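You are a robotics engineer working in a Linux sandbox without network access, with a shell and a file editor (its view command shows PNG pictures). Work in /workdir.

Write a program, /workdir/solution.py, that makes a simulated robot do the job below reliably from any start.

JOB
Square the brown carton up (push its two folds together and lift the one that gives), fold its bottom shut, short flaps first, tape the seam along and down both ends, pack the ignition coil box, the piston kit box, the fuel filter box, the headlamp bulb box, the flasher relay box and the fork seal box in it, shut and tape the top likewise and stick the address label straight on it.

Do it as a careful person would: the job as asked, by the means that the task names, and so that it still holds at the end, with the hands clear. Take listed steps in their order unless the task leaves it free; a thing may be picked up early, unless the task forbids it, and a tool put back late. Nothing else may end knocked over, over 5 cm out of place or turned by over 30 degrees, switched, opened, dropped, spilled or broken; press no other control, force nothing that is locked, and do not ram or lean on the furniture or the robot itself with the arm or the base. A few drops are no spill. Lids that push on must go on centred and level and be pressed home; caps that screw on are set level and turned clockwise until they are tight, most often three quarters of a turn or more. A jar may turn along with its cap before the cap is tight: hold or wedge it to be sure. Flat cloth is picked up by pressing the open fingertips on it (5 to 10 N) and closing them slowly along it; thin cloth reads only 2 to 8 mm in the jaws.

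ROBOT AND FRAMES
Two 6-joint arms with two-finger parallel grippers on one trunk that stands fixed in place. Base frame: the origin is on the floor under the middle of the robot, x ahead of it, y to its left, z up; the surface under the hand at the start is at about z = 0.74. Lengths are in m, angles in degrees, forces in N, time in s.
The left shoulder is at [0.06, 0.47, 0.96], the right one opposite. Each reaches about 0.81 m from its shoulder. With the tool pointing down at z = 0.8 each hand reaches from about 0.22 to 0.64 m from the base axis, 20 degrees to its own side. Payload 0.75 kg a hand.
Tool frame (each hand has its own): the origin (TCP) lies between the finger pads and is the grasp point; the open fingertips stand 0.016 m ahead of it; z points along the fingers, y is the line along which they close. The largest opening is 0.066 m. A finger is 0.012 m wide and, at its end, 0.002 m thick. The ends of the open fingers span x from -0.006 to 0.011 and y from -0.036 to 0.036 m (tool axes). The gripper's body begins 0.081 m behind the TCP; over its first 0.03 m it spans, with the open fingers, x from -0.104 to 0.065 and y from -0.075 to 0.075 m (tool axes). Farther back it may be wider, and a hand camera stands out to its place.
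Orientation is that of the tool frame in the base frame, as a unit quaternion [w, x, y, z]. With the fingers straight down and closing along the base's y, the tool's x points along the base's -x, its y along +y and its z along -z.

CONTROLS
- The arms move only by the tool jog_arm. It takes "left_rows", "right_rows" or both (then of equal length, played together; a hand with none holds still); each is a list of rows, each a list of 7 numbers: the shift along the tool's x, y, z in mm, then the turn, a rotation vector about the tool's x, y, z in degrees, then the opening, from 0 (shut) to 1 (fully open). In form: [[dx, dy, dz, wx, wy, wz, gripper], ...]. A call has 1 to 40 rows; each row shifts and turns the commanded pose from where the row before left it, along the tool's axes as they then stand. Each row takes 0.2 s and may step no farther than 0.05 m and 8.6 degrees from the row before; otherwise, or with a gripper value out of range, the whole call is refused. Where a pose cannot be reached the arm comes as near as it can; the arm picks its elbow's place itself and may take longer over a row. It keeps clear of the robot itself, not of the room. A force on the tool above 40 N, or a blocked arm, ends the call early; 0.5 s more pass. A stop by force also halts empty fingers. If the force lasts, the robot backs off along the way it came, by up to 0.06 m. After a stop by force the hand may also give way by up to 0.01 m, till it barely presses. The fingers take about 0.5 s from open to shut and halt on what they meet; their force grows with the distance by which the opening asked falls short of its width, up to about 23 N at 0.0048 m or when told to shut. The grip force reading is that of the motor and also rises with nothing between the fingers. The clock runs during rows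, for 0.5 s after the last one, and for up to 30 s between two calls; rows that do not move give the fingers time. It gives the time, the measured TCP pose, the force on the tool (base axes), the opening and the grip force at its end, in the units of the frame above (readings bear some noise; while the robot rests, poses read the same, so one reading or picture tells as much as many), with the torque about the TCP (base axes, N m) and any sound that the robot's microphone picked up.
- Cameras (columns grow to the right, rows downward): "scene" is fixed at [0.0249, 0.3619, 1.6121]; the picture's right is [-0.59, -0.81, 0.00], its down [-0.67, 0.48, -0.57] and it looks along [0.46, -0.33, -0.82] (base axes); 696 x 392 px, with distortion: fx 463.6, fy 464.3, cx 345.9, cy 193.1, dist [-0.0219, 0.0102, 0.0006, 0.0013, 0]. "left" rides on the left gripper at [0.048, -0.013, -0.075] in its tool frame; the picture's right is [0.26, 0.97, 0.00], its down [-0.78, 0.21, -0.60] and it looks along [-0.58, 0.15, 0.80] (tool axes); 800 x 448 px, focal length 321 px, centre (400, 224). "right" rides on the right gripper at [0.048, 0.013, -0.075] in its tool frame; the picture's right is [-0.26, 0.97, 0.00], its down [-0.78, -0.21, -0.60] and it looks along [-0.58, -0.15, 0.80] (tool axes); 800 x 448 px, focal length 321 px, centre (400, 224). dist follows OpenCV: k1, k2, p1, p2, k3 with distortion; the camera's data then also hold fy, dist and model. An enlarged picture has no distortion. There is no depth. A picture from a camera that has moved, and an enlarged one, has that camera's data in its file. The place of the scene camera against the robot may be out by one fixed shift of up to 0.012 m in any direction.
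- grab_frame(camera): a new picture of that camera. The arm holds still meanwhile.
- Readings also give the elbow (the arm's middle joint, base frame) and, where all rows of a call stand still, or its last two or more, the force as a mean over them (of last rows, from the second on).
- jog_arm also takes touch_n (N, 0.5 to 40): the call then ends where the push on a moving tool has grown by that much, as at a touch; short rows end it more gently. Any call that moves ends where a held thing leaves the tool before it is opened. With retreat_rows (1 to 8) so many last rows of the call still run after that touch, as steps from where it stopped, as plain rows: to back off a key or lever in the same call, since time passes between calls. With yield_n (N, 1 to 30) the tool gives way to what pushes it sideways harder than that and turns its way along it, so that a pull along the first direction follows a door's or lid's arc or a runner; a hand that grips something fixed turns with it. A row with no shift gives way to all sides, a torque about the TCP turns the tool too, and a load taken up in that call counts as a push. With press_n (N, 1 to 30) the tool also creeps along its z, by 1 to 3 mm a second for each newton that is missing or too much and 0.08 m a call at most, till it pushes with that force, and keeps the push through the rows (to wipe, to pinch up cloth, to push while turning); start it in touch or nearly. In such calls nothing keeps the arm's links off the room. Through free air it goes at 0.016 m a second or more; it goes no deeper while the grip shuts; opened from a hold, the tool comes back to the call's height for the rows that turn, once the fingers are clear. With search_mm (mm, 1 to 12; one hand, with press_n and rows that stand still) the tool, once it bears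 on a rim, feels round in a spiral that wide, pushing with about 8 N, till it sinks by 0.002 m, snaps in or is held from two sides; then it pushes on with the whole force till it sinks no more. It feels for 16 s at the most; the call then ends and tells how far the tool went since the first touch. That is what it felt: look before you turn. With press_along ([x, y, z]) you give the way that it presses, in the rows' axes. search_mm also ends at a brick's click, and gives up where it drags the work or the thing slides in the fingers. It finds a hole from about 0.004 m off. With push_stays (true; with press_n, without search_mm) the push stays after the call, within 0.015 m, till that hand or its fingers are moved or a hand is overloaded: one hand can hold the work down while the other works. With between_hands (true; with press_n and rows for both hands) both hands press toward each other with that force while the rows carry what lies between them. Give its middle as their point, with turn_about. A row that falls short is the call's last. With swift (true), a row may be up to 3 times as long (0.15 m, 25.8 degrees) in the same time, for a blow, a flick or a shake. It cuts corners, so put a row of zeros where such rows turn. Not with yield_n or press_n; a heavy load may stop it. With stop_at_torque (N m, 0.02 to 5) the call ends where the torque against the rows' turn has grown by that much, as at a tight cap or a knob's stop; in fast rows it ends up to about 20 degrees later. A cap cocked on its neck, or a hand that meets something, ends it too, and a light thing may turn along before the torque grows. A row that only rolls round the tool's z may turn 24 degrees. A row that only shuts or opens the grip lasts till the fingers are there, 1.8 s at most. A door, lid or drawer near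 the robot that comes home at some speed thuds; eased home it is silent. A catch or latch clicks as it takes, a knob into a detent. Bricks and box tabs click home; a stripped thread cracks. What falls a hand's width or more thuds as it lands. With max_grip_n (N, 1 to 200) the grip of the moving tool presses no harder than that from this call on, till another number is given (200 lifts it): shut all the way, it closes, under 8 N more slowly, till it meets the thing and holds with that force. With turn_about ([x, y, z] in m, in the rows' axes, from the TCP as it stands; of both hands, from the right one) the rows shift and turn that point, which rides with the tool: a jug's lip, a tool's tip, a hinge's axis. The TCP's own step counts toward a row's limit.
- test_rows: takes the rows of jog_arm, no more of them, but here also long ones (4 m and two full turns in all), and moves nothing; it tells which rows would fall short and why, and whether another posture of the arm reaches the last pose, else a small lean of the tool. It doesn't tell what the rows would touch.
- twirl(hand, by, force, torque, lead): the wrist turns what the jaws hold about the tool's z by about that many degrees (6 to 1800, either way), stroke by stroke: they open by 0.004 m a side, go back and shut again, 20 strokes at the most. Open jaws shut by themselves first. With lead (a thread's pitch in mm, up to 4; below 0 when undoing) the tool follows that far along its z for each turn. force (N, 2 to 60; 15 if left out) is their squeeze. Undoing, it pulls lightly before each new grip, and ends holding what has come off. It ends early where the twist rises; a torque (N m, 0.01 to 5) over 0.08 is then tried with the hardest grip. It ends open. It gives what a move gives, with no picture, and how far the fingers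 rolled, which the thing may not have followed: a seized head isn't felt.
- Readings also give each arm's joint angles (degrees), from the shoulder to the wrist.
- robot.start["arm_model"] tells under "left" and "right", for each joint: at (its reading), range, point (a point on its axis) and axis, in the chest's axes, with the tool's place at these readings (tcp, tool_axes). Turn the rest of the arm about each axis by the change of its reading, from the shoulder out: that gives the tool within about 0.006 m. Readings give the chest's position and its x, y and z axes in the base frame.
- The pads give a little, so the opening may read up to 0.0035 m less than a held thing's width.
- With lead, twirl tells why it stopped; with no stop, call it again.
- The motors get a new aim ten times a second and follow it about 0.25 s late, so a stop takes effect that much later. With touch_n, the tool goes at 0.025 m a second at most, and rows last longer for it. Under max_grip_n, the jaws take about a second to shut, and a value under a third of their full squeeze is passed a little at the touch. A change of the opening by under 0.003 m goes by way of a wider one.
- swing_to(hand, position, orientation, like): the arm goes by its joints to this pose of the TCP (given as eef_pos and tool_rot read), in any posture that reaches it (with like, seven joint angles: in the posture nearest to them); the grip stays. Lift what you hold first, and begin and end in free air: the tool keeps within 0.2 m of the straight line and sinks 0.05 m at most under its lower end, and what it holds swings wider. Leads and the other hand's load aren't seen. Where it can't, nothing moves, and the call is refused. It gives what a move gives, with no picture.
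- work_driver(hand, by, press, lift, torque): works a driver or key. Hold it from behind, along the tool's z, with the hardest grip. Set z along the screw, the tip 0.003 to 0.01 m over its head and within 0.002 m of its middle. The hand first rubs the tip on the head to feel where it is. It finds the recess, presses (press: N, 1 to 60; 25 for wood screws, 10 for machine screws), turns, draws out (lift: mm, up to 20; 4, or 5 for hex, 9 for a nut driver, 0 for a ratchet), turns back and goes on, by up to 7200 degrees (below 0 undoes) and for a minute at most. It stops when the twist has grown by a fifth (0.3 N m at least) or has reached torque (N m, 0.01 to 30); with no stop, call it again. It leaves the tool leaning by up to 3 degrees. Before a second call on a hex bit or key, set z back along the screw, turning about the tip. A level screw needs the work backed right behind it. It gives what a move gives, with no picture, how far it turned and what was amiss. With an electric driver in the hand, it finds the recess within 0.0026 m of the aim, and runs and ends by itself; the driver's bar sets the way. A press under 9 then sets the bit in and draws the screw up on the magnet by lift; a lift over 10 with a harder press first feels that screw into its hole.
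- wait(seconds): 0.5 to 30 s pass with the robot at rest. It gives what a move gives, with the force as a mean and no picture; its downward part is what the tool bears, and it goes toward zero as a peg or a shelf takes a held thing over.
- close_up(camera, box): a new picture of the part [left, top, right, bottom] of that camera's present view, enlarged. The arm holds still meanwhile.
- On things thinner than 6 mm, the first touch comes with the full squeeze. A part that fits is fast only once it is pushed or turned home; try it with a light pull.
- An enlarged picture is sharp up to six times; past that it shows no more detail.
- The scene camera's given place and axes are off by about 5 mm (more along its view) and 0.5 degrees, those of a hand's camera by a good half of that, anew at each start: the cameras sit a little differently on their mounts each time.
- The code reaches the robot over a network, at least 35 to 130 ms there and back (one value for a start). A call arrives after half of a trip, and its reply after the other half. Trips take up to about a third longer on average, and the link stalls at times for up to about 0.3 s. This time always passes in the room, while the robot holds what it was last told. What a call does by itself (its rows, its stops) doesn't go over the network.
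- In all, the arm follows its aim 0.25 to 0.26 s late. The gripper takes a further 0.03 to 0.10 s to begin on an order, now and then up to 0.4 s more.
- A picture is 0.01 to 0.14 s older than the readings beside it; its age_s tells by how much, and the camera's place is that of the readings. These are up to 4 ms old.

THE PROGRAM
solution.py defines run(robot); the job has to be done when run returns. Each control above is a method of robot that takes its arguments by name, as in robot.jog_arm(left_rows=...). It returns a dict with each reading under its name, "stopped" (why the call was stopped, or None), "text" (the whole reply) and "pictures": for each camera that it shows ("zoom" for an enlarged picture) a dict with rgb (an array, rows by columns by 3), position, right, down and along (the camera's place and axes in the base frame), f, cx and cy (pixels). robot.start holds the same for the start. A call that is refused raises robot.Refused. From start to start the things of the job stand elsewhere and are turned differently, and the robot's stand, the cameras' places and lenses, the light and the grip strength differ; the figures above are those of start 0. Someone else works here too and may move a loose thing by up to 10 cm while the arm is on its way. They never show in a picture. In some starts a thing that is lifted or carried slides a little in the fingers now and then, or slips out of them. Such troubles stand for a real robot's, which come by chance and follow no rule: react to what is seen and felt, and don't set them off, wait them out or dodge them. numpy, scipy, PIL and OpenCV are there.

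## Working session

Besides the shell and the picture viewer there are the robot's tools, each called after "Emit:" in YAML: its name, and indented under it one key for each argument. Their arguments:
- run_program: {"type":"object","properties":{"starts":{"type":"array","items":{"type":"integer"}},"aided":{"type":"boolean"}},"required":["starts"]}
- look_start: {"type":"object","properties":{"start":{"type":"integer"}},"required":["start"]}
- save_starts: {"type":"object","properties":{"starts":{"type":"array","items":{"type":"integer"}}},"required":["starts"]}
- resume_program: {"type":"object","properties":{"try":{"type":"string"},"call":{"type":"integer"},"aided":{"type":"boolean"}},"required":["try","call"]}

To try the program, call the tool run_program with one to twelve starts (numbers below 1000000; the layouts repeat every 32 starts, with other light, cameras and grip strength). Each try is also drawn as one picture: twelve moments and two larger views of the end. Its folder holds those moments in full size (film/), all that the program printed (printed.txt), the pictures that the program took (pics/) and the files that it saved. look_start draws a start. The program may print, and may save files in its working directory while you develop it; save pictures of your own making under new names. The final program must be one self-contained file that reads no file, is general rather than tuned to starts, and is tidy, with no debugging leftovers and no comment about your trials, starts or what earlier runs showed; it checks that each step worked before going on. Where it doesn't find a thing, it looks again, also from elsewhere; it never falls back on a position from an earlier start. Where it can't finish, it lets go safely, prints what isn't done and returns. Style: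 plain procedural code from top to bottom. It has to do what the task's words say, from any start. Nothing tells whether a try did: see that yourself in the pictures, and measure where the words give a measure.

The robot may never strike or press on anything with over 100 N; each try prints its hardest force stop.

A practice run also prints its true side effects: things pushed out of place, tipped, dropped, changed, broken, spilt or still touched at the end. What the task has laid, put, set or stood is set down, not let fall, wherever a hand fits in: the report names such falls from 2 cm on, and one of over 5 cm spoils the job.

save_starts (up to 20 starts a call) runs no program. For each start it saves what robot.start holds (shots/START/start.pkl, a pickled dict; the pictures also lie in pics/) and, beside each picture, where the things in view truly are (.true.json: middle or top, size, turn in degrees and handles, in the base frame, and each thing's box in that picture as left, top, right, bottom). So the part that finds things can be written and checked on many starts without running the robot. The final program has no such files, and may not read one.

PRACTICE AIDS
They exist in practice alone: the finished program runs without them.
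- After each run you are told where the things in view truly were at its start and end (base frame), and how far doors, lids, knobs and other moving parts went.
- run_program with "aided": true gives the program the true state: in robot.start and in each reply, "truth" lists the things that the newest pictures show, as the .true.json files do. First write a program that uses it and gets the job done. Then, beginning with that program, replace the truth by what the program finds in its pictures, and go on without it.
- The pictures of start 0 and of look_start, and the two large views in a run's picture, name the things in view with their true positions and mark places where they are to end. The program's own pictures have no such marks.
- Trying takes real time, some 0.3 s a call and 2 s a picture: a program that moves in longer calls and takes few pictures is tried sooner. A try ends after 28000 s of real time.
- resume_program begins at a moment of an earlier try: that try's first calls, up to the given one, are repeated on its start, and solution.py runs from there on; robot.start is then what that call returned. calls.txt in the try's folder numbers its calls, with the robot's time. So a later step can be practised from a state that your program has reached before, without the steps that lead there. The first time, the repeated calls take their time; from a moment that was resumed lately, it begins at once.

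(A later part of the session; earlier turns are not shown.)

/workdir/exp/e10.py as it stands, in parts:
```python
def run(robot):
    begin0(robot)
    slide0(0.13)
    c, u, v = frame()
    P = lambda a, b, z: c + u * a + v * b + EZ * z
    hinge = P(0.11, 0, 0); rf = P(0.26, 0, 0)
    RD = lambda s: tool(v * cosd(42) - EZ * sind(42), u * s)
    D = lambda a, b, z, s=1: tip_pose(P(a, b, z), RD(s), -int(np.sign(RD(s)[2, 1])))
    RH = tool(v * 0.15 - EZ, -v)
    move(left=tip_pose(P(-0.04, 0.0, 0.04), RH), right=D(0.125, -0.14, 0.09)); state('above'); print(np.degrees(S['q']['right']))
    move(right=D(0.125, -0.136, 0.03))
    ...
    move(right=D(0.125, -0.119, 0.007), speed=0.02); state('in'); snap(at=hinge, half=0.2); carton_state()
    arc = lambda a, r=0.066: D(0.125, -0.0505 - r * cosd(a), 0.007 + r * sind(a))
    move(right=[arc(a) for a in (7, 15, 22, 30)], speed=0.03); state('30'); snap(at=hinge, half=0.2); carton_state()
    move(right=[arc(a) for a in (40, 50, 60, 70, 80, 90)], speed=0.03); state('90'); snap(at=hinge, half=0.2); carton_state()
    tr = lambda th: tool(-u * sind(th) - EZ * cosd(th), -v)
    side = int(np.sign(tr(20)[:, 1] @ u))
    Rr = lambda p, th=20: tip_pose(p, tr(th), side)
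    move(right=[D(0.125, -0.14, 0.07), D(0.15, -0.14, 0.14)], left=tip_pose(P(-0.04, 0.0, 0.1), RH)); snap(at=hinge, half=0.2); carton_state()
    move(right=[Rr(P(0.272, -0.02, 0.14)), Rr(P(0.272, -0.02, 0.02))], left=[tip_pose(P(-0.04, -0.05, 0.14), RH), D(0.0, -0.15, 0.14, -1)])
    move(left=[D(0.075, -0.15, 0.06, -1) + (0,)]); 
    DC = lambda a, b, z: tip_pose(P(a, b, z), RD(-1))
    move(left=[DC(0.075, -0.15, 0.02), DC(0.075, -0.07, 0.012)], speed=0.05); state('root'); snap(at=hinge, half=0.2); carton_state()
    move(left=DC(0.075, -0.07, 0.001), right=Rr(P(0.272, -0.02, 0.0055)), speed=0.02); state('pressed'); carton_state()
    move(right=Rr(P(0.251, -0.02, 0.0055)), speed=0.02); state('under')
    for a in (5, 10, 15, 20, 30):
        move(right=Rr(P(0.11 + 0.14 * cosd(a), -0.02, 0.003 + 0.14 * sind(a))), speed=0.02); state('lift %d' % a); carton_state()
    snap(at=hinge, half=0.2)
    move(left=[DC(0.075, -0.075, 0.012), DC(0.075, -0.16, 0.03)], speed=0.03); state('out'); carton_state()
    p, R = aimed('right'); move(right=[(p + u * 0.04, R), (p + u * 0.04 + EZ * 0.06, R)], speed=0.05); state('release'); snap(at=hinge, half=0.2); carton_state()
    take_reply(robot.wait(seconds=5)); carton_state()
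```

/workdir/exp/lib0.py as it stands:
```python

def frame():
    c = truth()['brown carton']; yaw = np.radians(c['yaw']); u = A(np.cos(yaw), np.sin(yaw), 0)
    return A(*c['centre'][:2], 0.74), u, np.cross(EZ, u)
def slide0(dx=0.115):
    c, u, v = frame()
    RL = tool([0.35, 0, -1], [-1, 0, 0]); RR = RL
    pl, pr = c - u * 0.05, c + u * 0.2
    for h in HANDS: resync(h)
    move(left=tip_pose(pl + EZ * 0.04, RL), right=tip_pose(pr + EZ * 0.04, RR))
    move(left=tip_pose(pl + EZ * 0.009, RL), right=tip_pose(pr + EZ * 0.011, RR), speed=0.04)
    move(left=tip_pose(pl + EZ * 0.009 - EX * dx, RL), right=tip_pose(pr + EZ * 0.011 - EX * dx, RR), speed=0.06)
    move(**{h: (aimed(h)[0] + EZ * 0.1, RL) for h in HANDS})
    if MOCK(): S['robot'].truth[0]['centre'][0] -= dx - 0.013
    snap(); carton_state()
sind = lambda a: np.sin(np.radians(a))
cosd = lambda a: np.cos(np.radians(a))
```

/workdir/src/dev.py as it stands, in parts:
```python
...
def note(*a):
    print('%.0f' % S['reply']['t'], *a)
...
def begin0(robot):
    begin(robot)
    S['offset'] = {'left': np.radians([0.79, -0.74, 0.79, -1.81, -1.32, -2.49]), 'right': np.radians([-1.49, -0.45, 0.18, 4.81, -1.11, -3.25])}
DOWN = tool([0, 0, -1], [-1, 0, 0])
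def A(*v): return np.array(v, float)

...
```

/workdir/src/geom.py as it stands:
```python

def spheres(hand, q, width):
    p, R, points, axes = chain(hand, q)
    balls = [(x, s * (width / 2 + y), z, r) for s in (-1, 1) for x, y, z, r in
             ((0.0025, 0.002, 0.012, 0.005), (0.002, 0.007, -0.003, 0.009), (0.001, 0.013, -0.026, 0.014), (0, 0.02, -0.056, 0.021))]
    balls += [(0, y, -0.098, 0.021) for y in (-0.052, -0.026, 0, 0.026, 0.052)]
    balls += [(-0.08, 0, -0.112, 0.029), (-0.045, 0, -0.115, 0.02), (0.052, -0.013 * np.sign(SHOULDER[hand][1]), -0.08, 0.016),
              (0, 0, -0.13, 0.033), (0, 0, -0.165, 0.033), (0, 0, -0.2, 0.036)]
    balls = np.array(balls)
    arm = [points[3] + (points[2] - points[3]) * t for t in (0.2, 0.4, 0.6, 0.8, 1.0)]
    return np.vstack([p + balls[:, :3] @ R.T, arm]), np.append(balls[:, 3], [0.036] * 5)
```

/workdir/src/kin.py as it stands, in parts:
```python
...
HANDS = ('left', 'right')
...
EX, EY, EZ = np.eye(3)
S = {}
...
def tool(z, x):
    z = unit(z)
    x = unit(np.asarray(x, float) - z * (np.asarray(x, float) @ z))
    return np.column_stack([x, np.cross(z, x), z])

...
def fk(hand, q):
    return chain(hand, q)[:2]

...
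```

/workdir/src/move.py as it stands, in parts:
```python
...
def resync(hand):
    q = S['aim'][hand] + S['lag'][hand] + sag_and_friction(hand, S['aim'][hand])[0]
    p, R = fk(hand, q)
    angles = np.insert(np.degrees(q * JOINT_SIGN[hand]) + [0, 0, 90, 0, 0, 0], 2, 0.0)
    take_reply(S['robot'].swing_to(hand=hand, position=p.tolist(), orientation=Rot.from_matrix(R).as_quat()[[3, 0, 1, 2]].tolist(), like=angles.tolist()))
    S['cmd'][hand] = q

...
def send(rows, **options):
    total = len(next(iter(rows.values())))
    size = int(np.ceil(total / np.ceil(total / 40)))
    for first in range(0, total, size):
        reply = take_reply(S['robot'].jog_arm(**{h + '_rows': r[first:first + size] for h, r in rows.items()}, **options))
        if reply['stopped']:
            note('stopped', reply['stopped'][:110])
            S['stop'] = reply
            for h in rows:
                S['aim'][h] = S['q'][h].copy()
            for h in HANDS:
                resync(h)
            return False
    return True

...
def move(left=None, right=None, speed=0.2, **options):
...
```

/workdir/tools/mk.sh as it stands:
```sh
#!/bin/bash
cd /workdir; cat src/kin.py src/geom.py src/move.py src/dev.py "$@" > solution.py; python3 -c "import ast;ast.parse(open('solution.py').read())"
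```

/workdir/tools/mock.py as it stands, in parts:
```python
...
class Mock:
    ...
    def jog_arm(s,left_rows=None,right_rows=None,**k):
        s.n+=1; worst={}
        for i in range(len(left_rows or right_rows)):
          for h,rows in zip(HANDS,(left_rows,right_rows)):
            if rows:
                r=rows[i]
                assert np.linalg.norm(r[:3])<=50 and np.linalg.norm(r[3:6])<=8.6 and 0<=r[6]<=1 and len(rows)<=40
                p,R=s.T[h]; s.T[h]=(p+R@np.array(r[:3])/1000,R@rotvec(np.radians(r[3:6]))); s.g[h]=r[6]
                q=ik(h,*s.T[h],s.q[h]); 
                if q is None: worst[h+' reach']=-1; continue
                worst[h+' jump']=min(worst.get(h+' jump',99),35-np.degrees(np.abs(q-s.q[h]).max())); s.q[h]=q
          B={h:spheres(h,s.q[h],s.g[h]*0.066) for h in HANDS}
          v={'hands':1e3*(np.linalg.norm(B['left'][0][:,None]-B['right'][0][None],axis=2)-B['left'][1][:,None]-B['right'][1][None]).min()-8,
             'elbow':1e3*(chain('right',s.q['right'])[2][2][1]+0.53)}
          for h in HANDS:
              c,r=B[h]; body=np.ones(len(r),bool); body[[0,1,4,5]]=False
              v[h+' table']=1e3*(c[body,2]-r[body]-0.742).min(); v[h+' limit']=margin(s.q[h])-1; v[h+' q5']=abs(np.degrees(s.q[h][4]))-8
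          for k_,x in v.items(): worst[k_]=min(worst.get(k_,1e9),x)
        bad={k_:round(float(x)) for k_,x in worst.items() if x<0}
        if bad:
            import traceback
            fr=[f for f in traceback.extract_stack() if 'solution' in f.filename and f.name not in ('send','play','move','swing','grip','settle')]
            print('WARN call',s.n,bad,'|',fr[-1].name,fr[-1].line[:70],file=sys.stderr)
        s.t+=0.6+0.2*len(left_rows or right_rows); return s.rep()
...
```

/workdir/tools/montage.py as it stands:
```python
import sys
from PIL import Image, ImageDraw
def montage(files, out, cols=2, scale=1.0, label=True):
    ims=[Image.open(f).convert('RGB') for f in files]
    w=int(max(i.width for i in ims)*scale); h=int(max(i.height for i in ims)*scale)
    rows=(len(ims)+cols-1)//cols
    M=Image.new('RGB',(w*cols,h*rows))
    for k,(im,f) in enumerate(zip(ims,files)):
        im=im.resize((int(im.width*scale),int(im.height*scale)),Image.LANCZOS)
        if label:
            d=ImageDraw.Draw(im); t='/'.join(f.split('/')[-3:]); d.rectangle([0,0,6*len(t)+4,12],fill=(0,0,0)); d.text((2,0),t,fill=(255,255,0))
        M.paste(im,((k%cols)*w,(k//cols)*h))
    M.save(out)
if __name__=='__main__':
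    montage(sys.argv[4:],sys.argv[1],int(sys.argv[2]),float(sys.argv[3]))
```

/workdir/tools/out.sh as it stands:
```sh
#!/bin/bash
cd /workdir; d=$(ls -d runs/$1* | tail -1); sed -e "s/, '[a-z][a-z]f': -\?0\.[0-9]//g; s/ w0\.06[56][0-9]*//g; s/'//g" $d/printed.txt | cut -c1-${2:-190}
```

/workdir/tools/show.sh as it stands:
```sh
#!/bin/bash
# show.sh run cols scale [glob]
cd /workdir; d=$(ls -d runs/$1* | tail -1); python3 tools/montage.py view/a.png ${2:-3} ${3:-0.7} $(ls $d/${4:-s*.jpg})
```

Emit:
run_program:
  starts: [0]
  aided: true

```text
start 0: the program ran to its end; ended at 57 s after 34 calls; force stops 0; side effects: none; picture: runs/021_start0/film.png
truly, at the start (base frame, m): brown carton middle [0.494, 0.052, 0.742], turned -93.0 degrees; ignition coil box middle [0.557, 0.345, 0.764], turned -90.0 degrees; brown carton inside top [0.45, 0.055, 0.818], turned -93.0 degrees; piston kit box middle [0.37, 0.365, 0.765], turned -88.0 degrees; fuel filter box middle [0.462, 0.358, 0.762], turned -95.0 degrees; headlamp bulb box middle [0.458, 0.248, 0.763], turned -89.0 degrees; flasher relay box middle [0.552, 0.235, 0.763], turned -96.0 degrees; fork seal box middle [0.366, 0.259, 0.756], turned -94.0 degrees; address label middle [0.454, -0.464, 0.815], turned -107.0 degrees; brown carton back bottom flap middle [0.396, -0.092, 0.751], turned to 0.0 degrees (shut 90.0, open 0.0); order tray middle [0.46, 0.303, 0.746], turned -92.0 degrees; brown carton front bottom flap middle [0.405, 0.057, 0.742], turned to 0.0 degrees (shut 90.0, open 0.0); brown carton left bottom flap middle [0.411, 0.092, 0.748], turned to 0.0 degrees (shut 90.0, open 0.0); new pad pin middle [0.537, 0.508, 0.766], turned 35.0 degrees; brown carton back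 wall middle [0.485, -0.098, 0.751], turned to 178.0 degrees (shut 90.0, open 0.0); brown carton left wall middle [0.496, 0.087, 0.748], turned to 2.0 degrees (shut 90.0, open 0.0)
truly, at the end (base frame, m): brown carton middle [0.374, 0.054, 0.742], turned -95.0 degrees; ignition coil box middle [0.557, 0.345, 0.764], turned -90.0 degrees; brown carton inside top [0.33, 0.057, 0.818], turned -95.0 degrees; piston kit box middle [0.37, 0.365, 0.765], turned -88.0 degrees; fuel filter box middle [0.462, 0.358, 0.762], turned -95.0 degrees; headlamp bulb box middle [0.458, 0.248, 0.763], turned -89.0 degrees; flasher relay box middle [0.552, 0.235, 0.763], turned -96.0 degrees; fork seal box middle [0.366, 0.259, 0.756], turned -94.0 degrees; address label middle [0.454, -0.464, 0.815], turned -107.0 degrees; brown carton back bottom flap middle [0.274, -0.089, 0.751], turned to 0.0 degrees (shut 90.0, open 0.0); brown carton front bottom flap middle [0.286, 0.061, 0.742], turned to 0.1 degrees (shut 90.0, open 0.0); brown carton left bottom flap middle [0.292, 0.096, 0.748], turned to 0.0 degrees (shut 90.0, open 0.0); brown carton back wall middle [0.362, -0.096, 0.751], turned to 178.0 degrees (shut 90.0, open 0.0); red tape gun middle [0.425, -0.278, 0.769], turned 3.0 degrees; brown carton back top flap middle [0.451, -0.103, 0.751], turned to 0.0 degrees (shut 90.0, open 0.0); brown carton left wall middle [0.377, 0.089, 0.748], turned to 2.0 degrees (shut 90.0, open 0.0)
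truly, parts that move: brown carton back bottom flap turns from 90 (shut) to 0 (open) degrees: 0 at the start, 0 to 0 on the way, 0 at the end; brown carton front bottom flap turns from 90 (shut) to 0 (open) degrees: 0 at the start, 0 to 0.1 on the way, 0.1 at the end; brown carton left bottom flap turns from 90 (shut) to 0 (open) degrees: 0 at the start, 0 to 0 on the way, 0 at the end; brown carton back wall turns from 90 (shut) to 0 (open) degrees: 178 at the start, 178 to 178 on the way, 178 at the end; brown carton left wall turns from 90 (shut) to 0 (open) degrees: 2 at the start, 2 to 2 on the way, 2 at the end; brown carton left top flap turns from 90 (shut) to 0 (open) degrees: 0 at the start, 0 to 0 on the way, 0 at the end; brown carton back top flap turns from 90 (shut) to 0 (open) degrees: 0 at the start, 0 to 0 on the way, 0 at the end; brown carton front top flap turns from 90 (shut) to 0 (open) degrees: 0 at the start, 0 to 0 on the way, 0 at the end
.0, 'btf': 0.0, 'lw': 2.0}
35 pressed l p[ 0.224 -0.014  0.843] e[-61.3   2.   90.8] F[-0.4, -0.8, 3.9] w0.0000 r p[ 0.328 -0.194  0.843] e[-6.9 -3.6 71.6] F[1.4, 1.1, 2.0] w0.0657
35    carton ([0.374, 0.054, 0.742], -95.0, 0) {'bbf': 0.0, 'fbf': 0.1, 'bw': 178.0, 'lbf': 0.0, 'btf': 0.0, 'lw': 2.0}
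36 under l p[ 0.224 -0.014  0.842] e[-61.3   2.1  90.7] F[-1.3, -0.1, 4.2] w0.0000 r p[ 0.33  -0.171  0.842] e[-7.4 -2.2 70.3] F[-3.1, -1.9, 0.8] w0.0657
38 lift 5 l p[ 0.224 -0.014  0.842] e[-61.3   2.1  90.7] F[-0.2, -0.5, 5.3] w0.0000 r p[ 0.331 -0.168  0.852] e[-6.1 -0.5 70.8] F[0.4, 0.2, -3.0] w0.0657
38    carton ([0.374, 0.054, 0.742], -95.0, 0) {'bbf': 0.0, 'bw': 178.0, 'fbf': 0.1, 'lbf': 0.0, 'btf': 0.0, 'lw': 2.0}
39 lift 10 l p[ 0.224 -0.014  0.842] e[-61.3   2.1  90.7] F[0.1, -0.1, 5.9] w0.0000 r p[ 0.331 -0.167  0.865] e[-6.3 -1.1 71. ] F[-1.2, -0.6, -3.4] w0.0657
39    carton ([0.374, 0.054, 0.742], -95.0, 0) {'bbf': 0.0, 'fbf': 0.1, 'bw': 178.0, 'lbf': 0.0, 'btf': 0.0, 'lw': 2.0}
41 lift 15 l p[ 0.224 -0.014  0.842] e[-61.3   2.1  90.7] F[0.8, -1.3, 4.3] w0.0000 r p[ 0.331 -0.164  0.876] e[-6.  -1.1 70.9] F[-0.4, 0.1, -2.4] w0.0657
41    carton ([0.374, 0.054, 0.742], -95.0, 0) {'bbf': 0.0, 'fbf': 0.1, 'bw': 178.0, 'lbf': 0.0, 'btf': 0.0, 'lw': 2.0}
42 lift 20 l p[ 0.224 -0.014  0.842] e[-61.3   2.1  90.7] F[-0.1, -1.0, 5.0] w0.0000 r p[ 0.332 -0.16   0.888] e[-5.9 -0.8 71.2] F[-0.4, 0.4, -2.9] w0.0657
42    carton ([0.374, 0.054, 0.742], -95.0, 0) {'bbf': 0.0, 'fbf': 0.1, 'bw': 178.0, 'lbf': 0.0, 'btf': 0.0, 'lw': 2.0}
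44 lift 30 l p[ 0.224 -0.014  0.842] e[-61.3   2.   90.7] F[-0.1, 0.6, 5.5] w0.0000 r p[ 0.332 -0.15   0.91 ] e[-6.3 -0.1 70.7] F[-0.6, -0.9, -2.8] w0.0657
44    carton ([0.374, 0.054, 0.742], -95.0, 0) {'bbf': 0.0, 'fbf': 0.1, 'lbf': 0.0, 'bw': 178.0, 'btf': 0.0, 'lw': 2.0}
48 out l p[ 0.133 -0.     0.865] e[-63.4   7.9  84.6] F[-0.3, -1.2, -3.3] w0.0000 r p[ 0.333 -0.149  0.912] e[-5.8  0.6 72.2] F[0.3, 0.0, -2.6] w0.0657
48    carton ([0.374, 0.054, 0.742], -95.0, 0) {'bw': 178.0, 'bbf': 0.0, 'fbf': 0.1, 'btf': 0.0, 'lbf': 0.0, 'lw': 2.0}
51 release l p[ 0.133 -0.001  0.866] e[-63.2   7.6  85.5] F[0.9, -1.6, -2.2] w0.0000 r p[ 0.329 -0.19   0.97 ] e[-5.8 -0.8 71.1] F[-0.9, 1.0, -2.2] w0.0657
51    carton ([0.374, 0.054, 0.742], -95.0, 0) {'bbf': 0.0, 'fbf': 0.1, 'lbf': 0.0, 'bw': 178.0, 'btf': 0.0, 'lw': 2.0}
57    carton ([0.374, 0.054, 0.742], -95.0, 0) {'bbf': 0.0, 'fbf': 0.1, 'lbf': 0.0, 'bw': 178.0, 'btf': 0.0, 'lw': 2.0}
```

```bash
cd /workdir; tools/out.sh 021 | head -14; cat runs/021_start0/calls.txt | sed -n 5,12p; tools/show.sh 021 3 0.7 's0[2-7]*.jpg'
```

```text
10    carton ([0.374, 0.054, 0.742], -95.0, 0) {lw: 2.0, bw: 178.0}
13 above l p[0.377 0.094 0.797] e[-1.   0.3  0.6] F[-4.1, 3.6, 1.6] r p[ 0.233 -0.056  0.866] e[-1.   1.   0.3] F[0.5, -3.4, 1.2]
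[ 88.208  29.831  10.626 -59.693  66.816  36.031]
15 low l p[0.378 0.093 0.787] e[ 0.8 -1.  24.1] F[0.0, 0.1, 1.2] r p[ 0.233 -0.054  0.855] e[-4.7  3.2 72.8] F[-2.3, -2.6, 8.1] w0.0648
15    carton ([0.374, 0.054, 0.742], -95.0, 0) {lw: 2.0, bw: 178.0}
17 in l p[0.378 0.093 0.787] e[ 0.7 -0.7 23.6] F[-0.2, -0.3, 1.0] r p[ 0.251 -0.055  0.851] e[-4.3  3.4 68.9] F[-0.1, 1.3, 0.6]
17    carton ([0.374, 0.054, 0.742], -95.0, 0) {lw: 2.0, bw: 178.0}
19 30 l p[0.378 0.093 0.786] e[ 0.6 -0.4 22.7] F[-0.4, 0.0, 1.5] r p[ 0.262 -0.065  0.88 ] e[-3.9 -5.  64.4] F[0.6, 1.4, -2.6]
19    carton ([0.374, 0.054, 0.742], -95.0, 0) {lw: 2.0, bw: 178.0}
22 90 l p[0.378 0.094 0.785] e[ 0.4 -0.  22.1] F[0.4, 0.3, 1.7] r p[ 0.32  -0.064  0.917] e[-2.9  0.5 68.5] F[-1.1, -0.7, -2.0]
22    carton ([0.374, 0.054, 0.742], -95.0, 0) {lw: 2.0, bw: 178.0}
24    carton ([0.374, 0.054, 0.742], -95.0, 0) {lw: 2.0, bw: 178.0}
33 root l p[ 0.224 -0.014  0.843] e[-61.3   2.   80.1] F[-0.3, -0.6, 2.0] w0.0000 r p[ 0.328 -0.193  0.857] e[-7.  -3.3 70.5] F[0.3, -0.2, 1.1]
33    carton ([0.374, 0.054, 0.742], -95.0, 0) {bbf: 0.0, bw: 178.0, lw: 2.0}
5 8.6 s jog_arm
6 9.8 s jog_arm
7 10.0 s grab_frame
8 13.2 s jog_arm
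9 14.0 s jog_arm
10 15.0 s jog_arm
11 16.8 s jog_arm
12 16.9 s close_up
```

View /workdir/view/a.png

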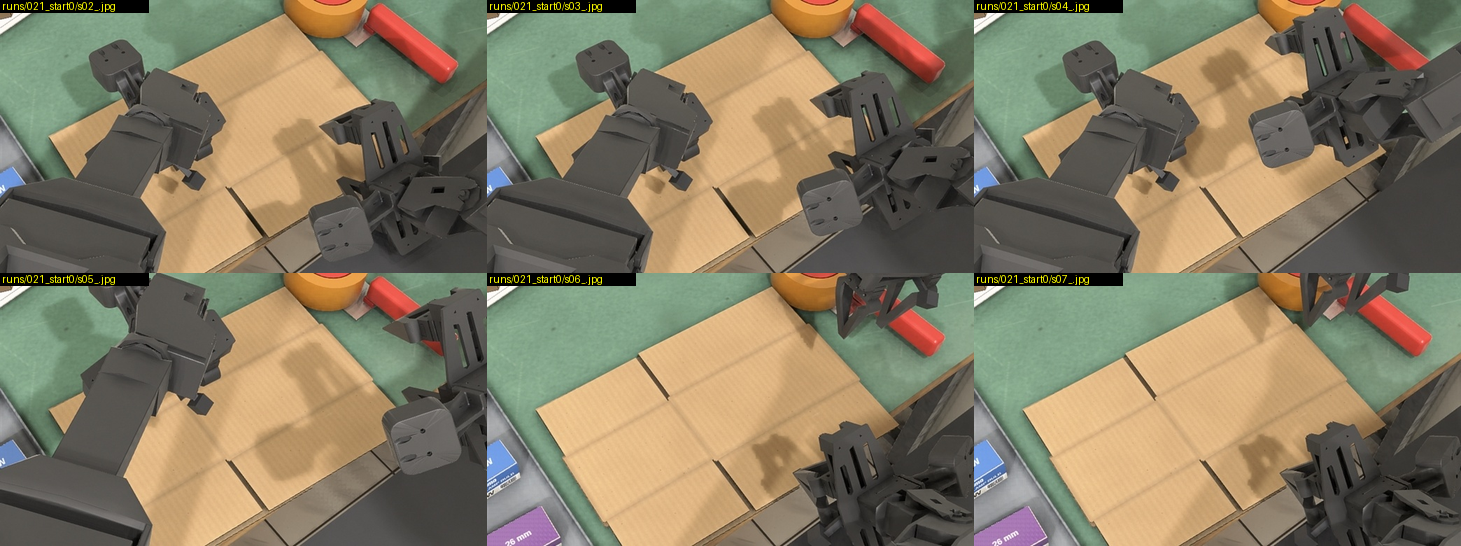

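```bash
cd /workdir; cat > exp/e11.py <<'E'
def run(robot):
    begin0(robot)
    for h in HANDS: resync(h)
    move(left=(A(0.35, 0.35, 1.05), DOWN))
    R = tool([cosd(42), 0, -sind(42)], -EY)
    move(right=(A(0.3, -0.06, 0.95), R))
    p0, R0 = fk('right', S['cmd']['right'])
    def test(p, show=False):
        rows = [[float(x) for x in (*R0.T @ (A(p[0], p[1], 0.95) - p0) * 1000, 0, 0, 0, 1)]] + [[float(x) for x in (*R0.T @ A(0, 0, -10.0), 0, 0, 0, 1)]] * 22
        r = robot.test_rows(right_rows=rows)
        if show: print(r.keys(), r['text'])
        return r['text']
    test((0.23, -0.06), True)
    for y in (0.05, -0.06, -0.2):
        for x in (0.2, 0.23, 0.26, 0.29, 0.32, 0.36):
            print(x, y, test((x, y))[:150].replace('\n', ' '))
    move(right=(A(0.23, -0.06, 0.95), R)); move(right=(A(0.23, -0.06, 0.8), R)); print(S['reply']['text'][-400:]); print({k: v for k, v in S['reply'].items() if k not in ('text', 'truth') and 'left' not in k and 'right' not in k})
E
tools/mk.sh exp/lib0.py exp/e11.py
```

```text
(no output)
```

Emit:
run_program:
  starts: [0]
  aided: true

```text
start 0: the program ran to its end; ended at 11 s after 25 calls; force stops 0; side effects: none; picture: runs/022_start0/film.png
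truly, at the start (base frame, m): brown carton middle [0.494, 0.052, 0.742], turned -93.0 degrees; ignition coil box middle [0.557, 0.345, 0.764], turned -90.0 degrees; brown carton inside top [0.45, 0.055, 0.818], turned -93.0 degrees; piston kit box middle [0.37, 0.365, 0.765], turned -88.0 degrees; fuel filter box middle [0.462, 0.358, 0.762], turned -95.0 degrees; headlamp bulb box middle [0.458, 0.248, 0.763], turned -89.0 degrees; flasher relay box middle [0.552, 0.235, 0.763], turned -96.0 degrees; fork seal box middle [0.366, 0.259, 0.756], turned -94.0 degrees; address label middle [0.454, -0.464, 0.815], turned -107.0 degrees; brown carton back bottom flap middle [0.396, -0.092, 0.751], turned to 0.0 degrees (shut 90.0, open 0.0); order tray middle [0.46, 0.303, 0.746], turned -92.0 degrees; brown carton front bottom flap middle [0.405, 0.057, 0.742], turned to 0.0 degrees (shut 90.0, open 0.0); brown carton left bottom flap middle [0.411, 0.092, 0.748], turned to 0.0 degrees (shut 90.0, open 0.0); new pad pin middle [0.537, 0.508, 0.766], turned 35.0 degrees; brown carton back wall middle [0.485, -0.098, 0.751], turned to 178.0 degrees (shut 90.0, open 0.0); brown carton left wall middle [0.496, 0.087, 0.748], turned to 2.0 degrees (shut 90.0, open 0.0)
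truly, at the end (base frame, m): brown carton middle [0.494, 0.052, 0.742], turned -93.0 degrees; ignition coil box middle [0.557, 0.345, 0.764], turned -90.0 degrees; brown carton inside top [0.45, 0.055, 0.818], turned -93.0 degrees; piston kit box middle [0.37, 0.365, 0.765], turned -88.0 degrees; fuel filter box middle [0.462, 0.358, 0.762], turned -95.0 degrees; headlamp bulb box middle [0.458, 0.248, 0.763], turned -89.0 degrees; flasher relay box middle [0.552, 0.235, 0.763], turned -96.0 degrees; fork seal box middle [0.366, 0.259, 0.756], turned -94.0 degrees; address label middle [0.454, -0.464, 0.815], turned -107.0 degrees; brown carton back bottom flap middle [0.396, -0.092, 0.751], turned to 0.0 degrees (shut 90.0, open 0.0); brown carton right bottom flap middle [0.398, -0.128, 0.744], turned to -0.0 degrees (shut 90.0, open 0.0); brown carton front bottom flap middle [0.405, 0.057, 0.742], turned to 0.0 degrees (shut 90.0, open 0.0); brown carton left bottom flap middle [0.411, 0.092, 0.748], turned to 0.0 degrees (shut 90.0, open 0.0); brown carton back wall middle [0.485, -0.098, 0.751], turned to 178.0 degrees (shut 90.0, open 0.0); red tape gun middle [0.425, -0.278, 0.769], turned 3.0 degrees; brown carton left wall middle [0.496, 0.087, 0.748], turned to 2.0 degrees (shut 90.0, open 0.0)
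truly, parts that move: brown carton back bottom flap turns from 90 (shut) to 0 (open) degrees: 0 at the start, 0 to 0 on the way, 0 at the end; brown carton front bottom flap turns from 90 (shut) to 0 (open) degrees: 0 at the start, 0 to 0 on the way, 0 at the end; brown carton left bottom flap turns from 90 (shut) to 0 (open) degrees: 0 at the start, 0 to 0 on the way, 0 at the end; brown carton back wall turns from 90 (shut) to 0 (open) degrees: 178 at the start, 178 to 178 on the way, 178 at the end; brown carton left wall turns from 90 (shut) to 0 (open) degrees: 2 at the start, 2 to 2 on the way, 2 at the end; brown carton back top flap turns from 90 (shut) to 0 (open) degrees: 0 at the start, 0 to 0 on the way, 0 at the end; brown carton right bottom flap turns from 90 (shut) to 0 (open) degrees: -0 at the start, -0 to -0 on the way, -0 at the end
3 (row 12: the arm would meet the robot's body; short by 0.005 m and 0.0
0.32 0.05 right hand would fall short: row 19, 20, 21, 22, 23 (row 19: the arm would meet the robot's body; short by 0.007 m and 0.0 degrees; no clear posture r
0.36 0.05 every row is in reach
0.2 -0.06 right hand would fall short: row 10, 11, 12, 13, 14, 15, 16, 17, 18, 19, 20, 21, 22, 23 (row 10: the arm would meet the robot's body; short by 0.011 m
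0.23 -0.06 right hand would fall short: row 10, 11, 12, 13, 14, 15, 16, 17, 18, 19, 20, 21, 22, 23 (row 10: the arm would meet the robot's body; short by 0.005 m
0.26 -0.06 right hand would fall short: row 12, 13, 14, 15, 16, 17, 18, 19, 20, 21, 22, 23 (row 12: the arm would meet the robot's body; short by 0.01 m and 0.0 
0.29 -0.06 right hand would fall short: row 12, 13, 14, 15, 16, 17, 18, 19, 20, 21, 22, 23 (row 12: the arm would meet the robot's body; short by 0.005 m and 0.0
0.32 -0.06 right hand would fall short: row 19, 20, 21, 22, 23 (row 19: the arm would meet the robot's body; short by 0.01 m and 0.0 degrees; no clear posture re
0.36 -0.06 every row is in reach
0.2 -0.2 right hand would fall short: row 10, 11, 12, 13, 14, 15, 16, 17, 18, 19, 20, 21, 22, 23 (row 10: the arm would meet the robot's body; short by 0.011 m
0.23 -0.2 right hand would fall short: row 10, 11, 12, 13, 14, 15, 16, 17, 18, 19, 20, 21, 22, 23 (row 10: the arm would meet the robot's body; short by 0.005 m
0.26 -0.2 right hand would fall short: row 12, 13, 14, 15, 16, 17, 18, 19, 20, 21, 22, 23 (row 12: the arm would meet the robot's body; short by 0.012 m and 0.0
0.29 -0.2 right hand would fall short: row 12, 13, 14, 15, 16, 17, 18, 19, 20, 21, 22, 23 (row 12: the arm would meet the robot's body; short by 0.005 m and 0.0
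0.32 -0.2 right hand would fall short: row 19, 20, 21, 22, 23 (row 19: the arm would meet the robot's body; short by 0.005 m and 0.0 degrees; no clear posture r
0.36 -0.2 every row is in reach
t angles: [88.6, 28.5, 0.0, 105.4, -63.4, 61.9, 37.2]
right_elbow: [0.0632, -0.2746, 1.1967]
right hand out of reach, approached as far as the arm can: row 4 (row 4: the arm would meet the robot's body; short by 0.017 m and 0.0 degrees)
right joints allow a turn about the tool's z of: [0.0, 0.0]
chest position: [-0.0001, -0.0, 0.9597]
chest axes: [[1.0, 0.0, 0.0], [0.0, 1.0, 0.0], [0.0, 0.0, 1.0]]
{'stopped': None, 't': 11.1, 'chest position': [-0.0001, -0.0, 0.9597], 'chest axes': [[1.0, 0.0, 0.0], [0.0, 1.0, 0.0], [0.0, 0.0, 1.0]], 'pictures': {}}
```

```bash
cd /workdir; tools/out.sh 022 600 | head -12
```

```text
dict_keys([stopped, text, right hand would fall short, truth, pictures]) right hand would fall short: row 10, 11, 12, 13, 14, 15, 16, 17, 18, 19, 20, 21, 22, 23 (row 10: the arm would meet the robots body; short by 0.005 m and 0.0 degrees; no clear posture reaches the last pose from here)
0.2 0.05 right hand would fall short: row 10, 11, 12, 13, 14, 15, 16, 17, 18, 19, 20, 21, 22, 23 (row 10: the arm would meet the robots body; short by 0.011 m
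0.23 0.05 right hand would fall short: row 10, 11, 12, 13, 14, 15, 16, 17, 18, 19, 20, 21, 22, 23 (row 10: the arm would meet the robots body; short by 0.005 m
0.26 0.05 right hand would fall short: row 12, 13, 14, 15, 16, 17, 18, 19, 20, 21, 22, 23 (row 12: the arm would meet the robots body; short by 0.012 m and 0.0
0.29 0.05 right hand would fall short: row 12, 13, 14, 15, 16, 17, 18, 19, 20, 21, 22, 23 (row 12: the arm would meet the robots body; short by 0.005 m and 0.0
0.32 0.05 right hand would fall short: row 19, 20, 21, 22, 23 (row 19: the arm would meet the robots body; short by 0.007 m and 0.0 degrees; no clear posture r
0.36 0.05 every row is in reach
0.2 -0.06 right hand would fall short: row 10, 11, 12, 13, 14, 15, 16, 17, 18, 19, 20, 21, 22, 23 (row 10: the arm would meet the robots body; short by 0.011 m
0.23 -0.06 right hand would fall short: row 10, 11, 12, 13, 14, 15, 16, 17, 18, 19, 20, 21, 22, 23 (row 10: the arm would meet the robots body; short by 0.005 m
0.26 -0.06 right hand would fall short: row 12, 13, 14, 15, 16, 17, 18, 19, 20, 21, 22, 23 (row 12: the arm would meet the robots body; short by 0.01 m and 0.0 
0.29 -0.06 right hand would fall short: row 12, 13, 14, 15, 16, 17, 18, 19, 20, 21, 22, 23 (row 12: the arm would meet the robots body; short by 0.005 m and 0.0
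0.32 -0.06 right hand would fall short: row 19, 20, 21, 22, 23 (row 19: the arm would meet the robots body; short by 0.01 m and 0.0 degrees; no clear posture re
```

```bash
cd /workdir; python3 - <<'E'
s=open('tools/mock.py').read()
s=s.replace("v[h+' limit']=","v[h+' body']=1e3*(np.hypot(np.maximum(c[:,0]-0.2,0),np.maximum(c[:,2]-0.81,0))-r-0.02).min(); v[h+' limit']=")
open('tools/mock.py','w').write(s)
s=open('src/move.py').read()
s=s.replace('''        if reply['stopped']:
            note('stopped', reply['stopped'][:110])
''','''        short = re.search(r'.*out of reach.*', reply['text'])
        if reply['stopped'] or short:
            note('stopped', (reply['stopped'] or short.group(0))[:150])
''')
open('src/move.py','w').write(s)
E
sed -i 's/slide0(0.13)/slide0(0.035)/; s/P(0.272, -0.02/P(0.272, -0.045/g; s/P(0.251, -0.02/P(0.251, -0.045/; s/cosd(a), -0.02,/cosd(a), -0.045,/; s/, -0.15, 0.02)/, -0.13, 0.02)/; s/DC(0.075, -0.16, 0.03)/DC(0.075, -0.135, 0.03)/' exp/e10.py; tools/mk.sh exp/lib0.py exp/e10.py; timeout 100 python3 tools/mock.py
```

```text
mock ok, t=53WARN call 7 {'right body': -9} | run move(right=D(0.125, -0.136, 0.007), left=tip_pose(P(-0.04, 0.0, 0.007)
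WARN call 8 {'right body': -6} | run move(right=D(0.125, -0.119, 0.007), speed=0.02); state('in'); snap(at=
WARN call 14 {'left body': -24} | run move(left=[DC(0.075, -0.13, 0.02), DC(0.075, -0.07, 0.012)], speed=0.0
WARN call 22 {'left body': -23} | run move(left=[DC(0.075, -0.075, 0.012), DC(0.075, -0.135, 0.03)], speed=0
WARN call 23 {'left body': -23} | run p, R = aimed('right'); move(right=[(p + u * 0.04, R), (p + u * 0.04 + 
```

```bash
cd /workdir; sed -i 's/slide0(0.035)/[resync(h) for h in HANDS]/; s/, -0.045/, -0.075/g; s/P(0.251/P(0.247/; s/0.11 + 0.14 \* cosd/0.11 + 0.136 * cosd/; s/DC(0.075, -0.13, 0.02)/DC(0.075, -0.12, 0.025)/; s/DC(0.075, -0.135, 0.03)/DC(0.075, -0.13, 0.04)/' exp/e10.py; tools/mk.sh exp/lib0.py exp/e10.py; timeout 100 python3 tools/mock.py
```

```text
mock ok, t=47
```

Emit:
run_program:
  starts: [0]
  aided: true

```text
start 0: the program ran to its end; ended at 51 s after 29 calls; force stops 0; side effects: none; picture: runs/023_start0/film.png
truly, at the start (base frame, m): brown carton middle [0.494, 0.052, 0.742], turned -93.0 degrees; ignition coil box middle [0.557, 0.345, 0.764], turned -90.0 degrees; brown carton inside top [0.45, 0.055, 0.818], turned -93.0 degrees; piston kit box middle [0.37, 0.365, 0.765], turned -88.0 degrees; fuel filter box middle [0.462, 0.358, 0.762], turned -95.0 degrees; headlamp bulb box middle [0.458, 0.248, 0.763], turned -89.0 degrees; flasher relay box middle [0.552, 0.235, 0.763], turned -96.0 degrees; fork seal box middle [0.366, 0.259, 0.756], turned -94.0 degrees; address label middle [0.454, -0.464, 0.815], turned -107.0 degrees; brown carton back bottom flap middle [0.396, -0.092, 0.751], turned to 0.0 degrees (shut 90.0, open 0.0); order tray middle [0.46, 0.303, 0.746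], turned -92.0 degrees; brown carton front bottom flap middle [0.405, 0.057, 0.742], turned to 0.0 degrees (shut 90.0, open 0.0); brown carton left bottom flap middle [0.411, 0.092, 0.748], turned to 0.0 degrees (shut 90.0, open 0.0); new pad pin middle [0.537, 0.508, 0.766], turned 35.0 degrees; brown carton back wall middle [0.485, -0.098, 0.751], turned to 178.0 degrees (shut 90.0, open 0.0); brown carton left wall middle [0.496, 0.087, 0.748], turned to 2.0 degrees (shut 90.0, open 0.0)
truly, at the end (base frame, m): brown carton middle [0.522, 0.063, 0.742], turned -84.0 degrees; ignition coil box middle [0.557, 0.345, 0.764], turned -90.0 degrees; brown carton inside top [0.478, 0.058, 0.819], turned -84.0 degrees; piston kit box middle [0.37, 0.365, 0.765], turned -88.0 degrees; fuel filter box middle [0.462, 0.358, 0.762], turned -95.0 degrees; headlamp bulb box middle [0.458, 0.248, 0.763], turned -89.0 degrees; flasher relay box middle [0.552, 0.235, 0.763], turned -96.0 degrees; fork seal box middle [0.366, 0.259, 0.756], turned -94.0 degrees; address label middle [0.454, -0.464, 0.815], turned -107.0 degrees; brown carton front bottom flap middle [0.434, 0.054, 0.742], turned to -0.0 degrees (shut 90.0, open 0.0); brown carton back bottom flap middle [0.452, -0.095, 0.764], turned to -19.8 degrees (shut 90.0, open 0.0); brown carton left bottom flap middle [0.434, 0.089, 0.748], turned to 0.1 degrees (shut 90.0, open 0.0); brown carton right bottom flap middle [0.458, -0.13, 0.744], turned to -0.1 degrees (shut 90.0, open 0.0); red tape gun middle [0.441, -0.281, 0.769], turned 1.0 degrees; brown carton back wall middle [0.538, -0.086, 0.751], turned to 178.0 degrees (shut 90.0, open 0.0); brown carton left wall middle [0.518, 0.098, 0.748], turned to 2.0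 degrees (shut 90.0, open 0.0)
truly, parts that move: brown carton back bottom flap turns from 90 (shut) to 0 (open) degrees: 0 at the start, -45.8 to 0 on the way, -19.8 at the end; brown carton front bottom flap turns from 90 (shut) to 0 (open) degrees: 0 at the start, 0 to 0 on the way, -0 at the end; brown carton left bottom flap turns from 90 (shut) to 0 (open) degrees: 0 at the start, 0 to 0.1 on the way, 0.1 at the end; brown carton back wall turns from 90 (shut) to 0 (open) degrees: 178 at the start, 178 to 178 on the way, 178 at the end; brown carton left wall turns from 90 (shut) to 0 (open) degrees: 2 at the start, 2 to 2 on the way, 2 at the end; brown carton left top flap turns from 90 (shut) to 0 (open) degrees: 0 at the start, -1.3 to 0 on the way, -1.1 at the end; brown carton front top flap turns from 90 (shut) to 0 (open) degrees: 0 at the start, 0 to 1.4 on the way, 1.2 at the end; brown carton right bottom flap turns from 90 (shut) to 0 (open) degrees: -0 at the start, -0.1 to -0 on the way, -0.1 at the end
'bw': 178.0, 'lw': 2.0}
30 pressed l p[ 0.41  -0.024  0.758] e[ 2.1 -3.2  5.8] F[-2.0, 5.7, 5.9] w0.0002 r p[ 0.407 -0.189  0.772] e[-2.1  1.6 -0.1] F[-0.1, 1.0, 4.2] w0.0658
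30    carton ([0.521, 0.064, 0.742], -84.0, 0) {'fbf': -0.0, 'bbf': -19.8, 'rbf': -0.1, 'lbf': 0.1, 'bw': 178.0, 'lw': 2.0}
32 under l p[ 0.411 -0.025  0.758] e[ 2.7 -3.8  5.8] F[-1.1, 3.1, 5.8] w0.0002 r p[ 0.41  -0.166  0.771] e[ 0.  -0.2 -0.4] F[-2.2, -2.7, 1.6] w0.0663
33 lift 5 l p[ 0.411 -0.025  0.757] e[ 2.8 -3.9  5.8] F[-1.5, 3.2, 5.6] w0.0002 r p[ 0.411 -0.163  0.782] e[0.5 0.7 0.2] F[0.8, -0.1, -2.5] w0.0663
33    carton ([0.522, 0.063, 0.742], -84.0, 0) {'rbf': -0.1, 'bbf': -19.8, 'fbf': -0.0, 'lbf': 0.1, 'bw': 178.0, 'lw': 2.0}
34 lift 10 l p[ 0.411 -0.025  0.757] e[ 2.8 -4.   5.8] F[-1.4, 2.7, 4.9] w0.0002 r p[ 0.41  -0.163  0.793] e[-0.  -0.3 -1. ] F[-0.4, -1.3, -2.6] w0.0663
34    carton ([0.522, 0.063, 0.742], -84.0, 0) {'rbf': -0.1, 'bbf': -19.8, 'fbf': -0.0, 'lbf': 0.1, 'bw': 178.0, 'lw': 2.0}
36 lift 15 l p[ 0.411 -0.025  0.757] e[ 2.8 -4.   5.7] F[-1.9, 1.9, 5.8] w0.0002 r p[ 0.409 -0.16   0.804] e[-0.9 -0.1 -1.1] F[0.4, -1.5, -2.6] w0.0663
36    carton ([0.522, 0.063, 0.742], -84.0, 0) {'bbf': -19.8, 'fbf': -0.0, 'rbf': -0.1, 'lbf': 0.1, 'bw': 178.0, 'lw': 2.0}
37 lift 20 l p[ 0.411 -0.025  0.757] e[ 2.9 -4.1  5.7] F[-2.2, 2.2, 5.2] w0.0002 r p[ 0.41  -0.156  0.817] e[-0.4  0.  -0.6] F[-0.6, -0.4, -3.1] w0.0663
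37    carton ([0.522, 0.063, 0.742], -84.0, 0) {'bbf': -19.8, 'fbf': -0.0, 'rbf': -0.1, 'lbf': 0.1, 'bw': 178.0, 'lw': 2.0}
39 lift 30 l p[ 0.411 -0.025  0.757] e[ 2.9 -4.2  5.7] F[-2.1, 2.7, 6.9] w0.0002 r p[ 0.41  -0.146  0.839] e[-0.9  0.1 -0.2] F[1.0, -0.2, -2.6] w0.0663
39    carton ([0.522, 0.063, 0.742], -84.0, 0) {'bbf': -19.8, 'fbf': -0.0, 'rbf': -0.1, 'lbf': 0.1, 'bw': 178.0, 'lw': 2.0}
43 out l p[ 0.349 -0.018  0.789] e[ 0.4 -0.1 -1.6] F[1.2, -4.3, -4.3] w0.0002 r p[ 0.411 -0.145  0.84 ] e[-0.3  0.8  1.1] F[1.1, 0.4, -1.7] w0.0663
43    carton ([0.522, 0.063, 0.742], -84.0, 0) {'bbf': -19.8, 'rbf': -0.1, 'fbf': -0.0, 'lbf': 0.1, 'bw': 178.0, 'lw': 2.0}
46 release l p[ 0.349 -0.017  0.79 ] e[ 0.3  0.5 -0.8] F[2.1, -5.3, -3.1] w0.0002 r p[ 0.41  -0.187  0.899] e[ 1.1 -1.  -0.1] F[-0.1, 0.3, -3.2] w0.0663
46    carton ([0.522, 0.063, 0.742], -84.0, 0) {'fbf': -0.0, 'bbf': -19.8, 'lbf': 0.1, 'rbf': -0.1, 'bw': 178.0, 'lw': 2.0}
51    carton ([0.522, 0.063, 0.742], -84.0, 0) {'fbf': -0.0, 'bbf': -19.8, 'lbf': 0.1, 'rbf': -0.1, 'bw': 178.0, 'lw': 2.0}
```

```bash
cd /workdir; tools/out.sh 023 | head -13;  tools/show.sh 023 3 0.7 's0[1-8]*.jpg'
```

```text
5 above l p[0.495 0.093 0.795] e[-1.1  0.6 -1.2] F[-4.8, 4.5, 1.0] r p[ 0.357 -0.063  0.865] e[-0.6  0.   0.2] F[1.4, 4.3, -2.4]
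[ 71.675  31.463   7.417 -66.169  55.181  25.916]
8 low l p[0.497 0.09  0.77 ] e[ 1.2 -1.4  7.2] F[-3.2, 3.4, 11.1] r p[ 0.363 -0.064  0.782] e[ 1.3 -0.  -0.2] F[-1.7, -2.8, 1.8]
8    carton ([0.495, 0.051, 0.742], -94.0, 0) {lw: 2.0, bw: 178.0}
10 in l p[0.497 0.09  0.77 ] e[ 1.3 -1.5  7.2] F[-3.4, 3.9, 13.0] r p[ 0.38  -0.064  0.782] e[0.7 0.2 0.1] F[-2.3, -3.6, 1.7]
10    carton ([0.495, 0.051, 0.742], -94.0, 0) {lw: 2.0, bw: 178.0}
12 30 l p[0.499 0.09  0.771] e[ 3.2 -2.3  8. ] F[-2.6, 2.4, 10.7] r p[ 0.386 -0.067  0.805] e[ -4.4  -2.3 -10. ] F[-2.3, -1.4, -9.2]
12    carton ([0.498, 0.05, 0.743], -93.0, 1) {lw: 2.0, bbf: -14.5}
15 90 l p[0.512 0.102 0.771] e[15.6 10.3  8.1] F[2.7, 3.7, 8.8] r p[ 0.441 -0.07   0.841] e[-5.9 -2.  -7.7] F[-7.6, -7.9, -0.6]
15    carton ([0.512, 0.064, 0.743], -83.0, 1) {lw: 2.0, bbf: -45.8, ltf: -1.3, ftf: 1.4}
17    carton ([0.509, 0.064, 0.742], -84.0, 0) {lw: 2.0, ltf: -1.1, ftf: 1.2, bbf: -19.8}
28 root l p[ 0.408 -0.022  0.763] e[-0.2 -1.1  0.1] F[-1.6, 5.2, 1.2] w0.0002 r p[ 0.407 -0.188  0.786] e[-2.1  2.2 -0. ] F[-0.7, 1.9, 4.0]
28    carton ([0.521, 0.064, 0.742], -84.0, 0) {fbf: -0.0, bbf: -19.8, bw: 178.0, lw: 2.0}
```

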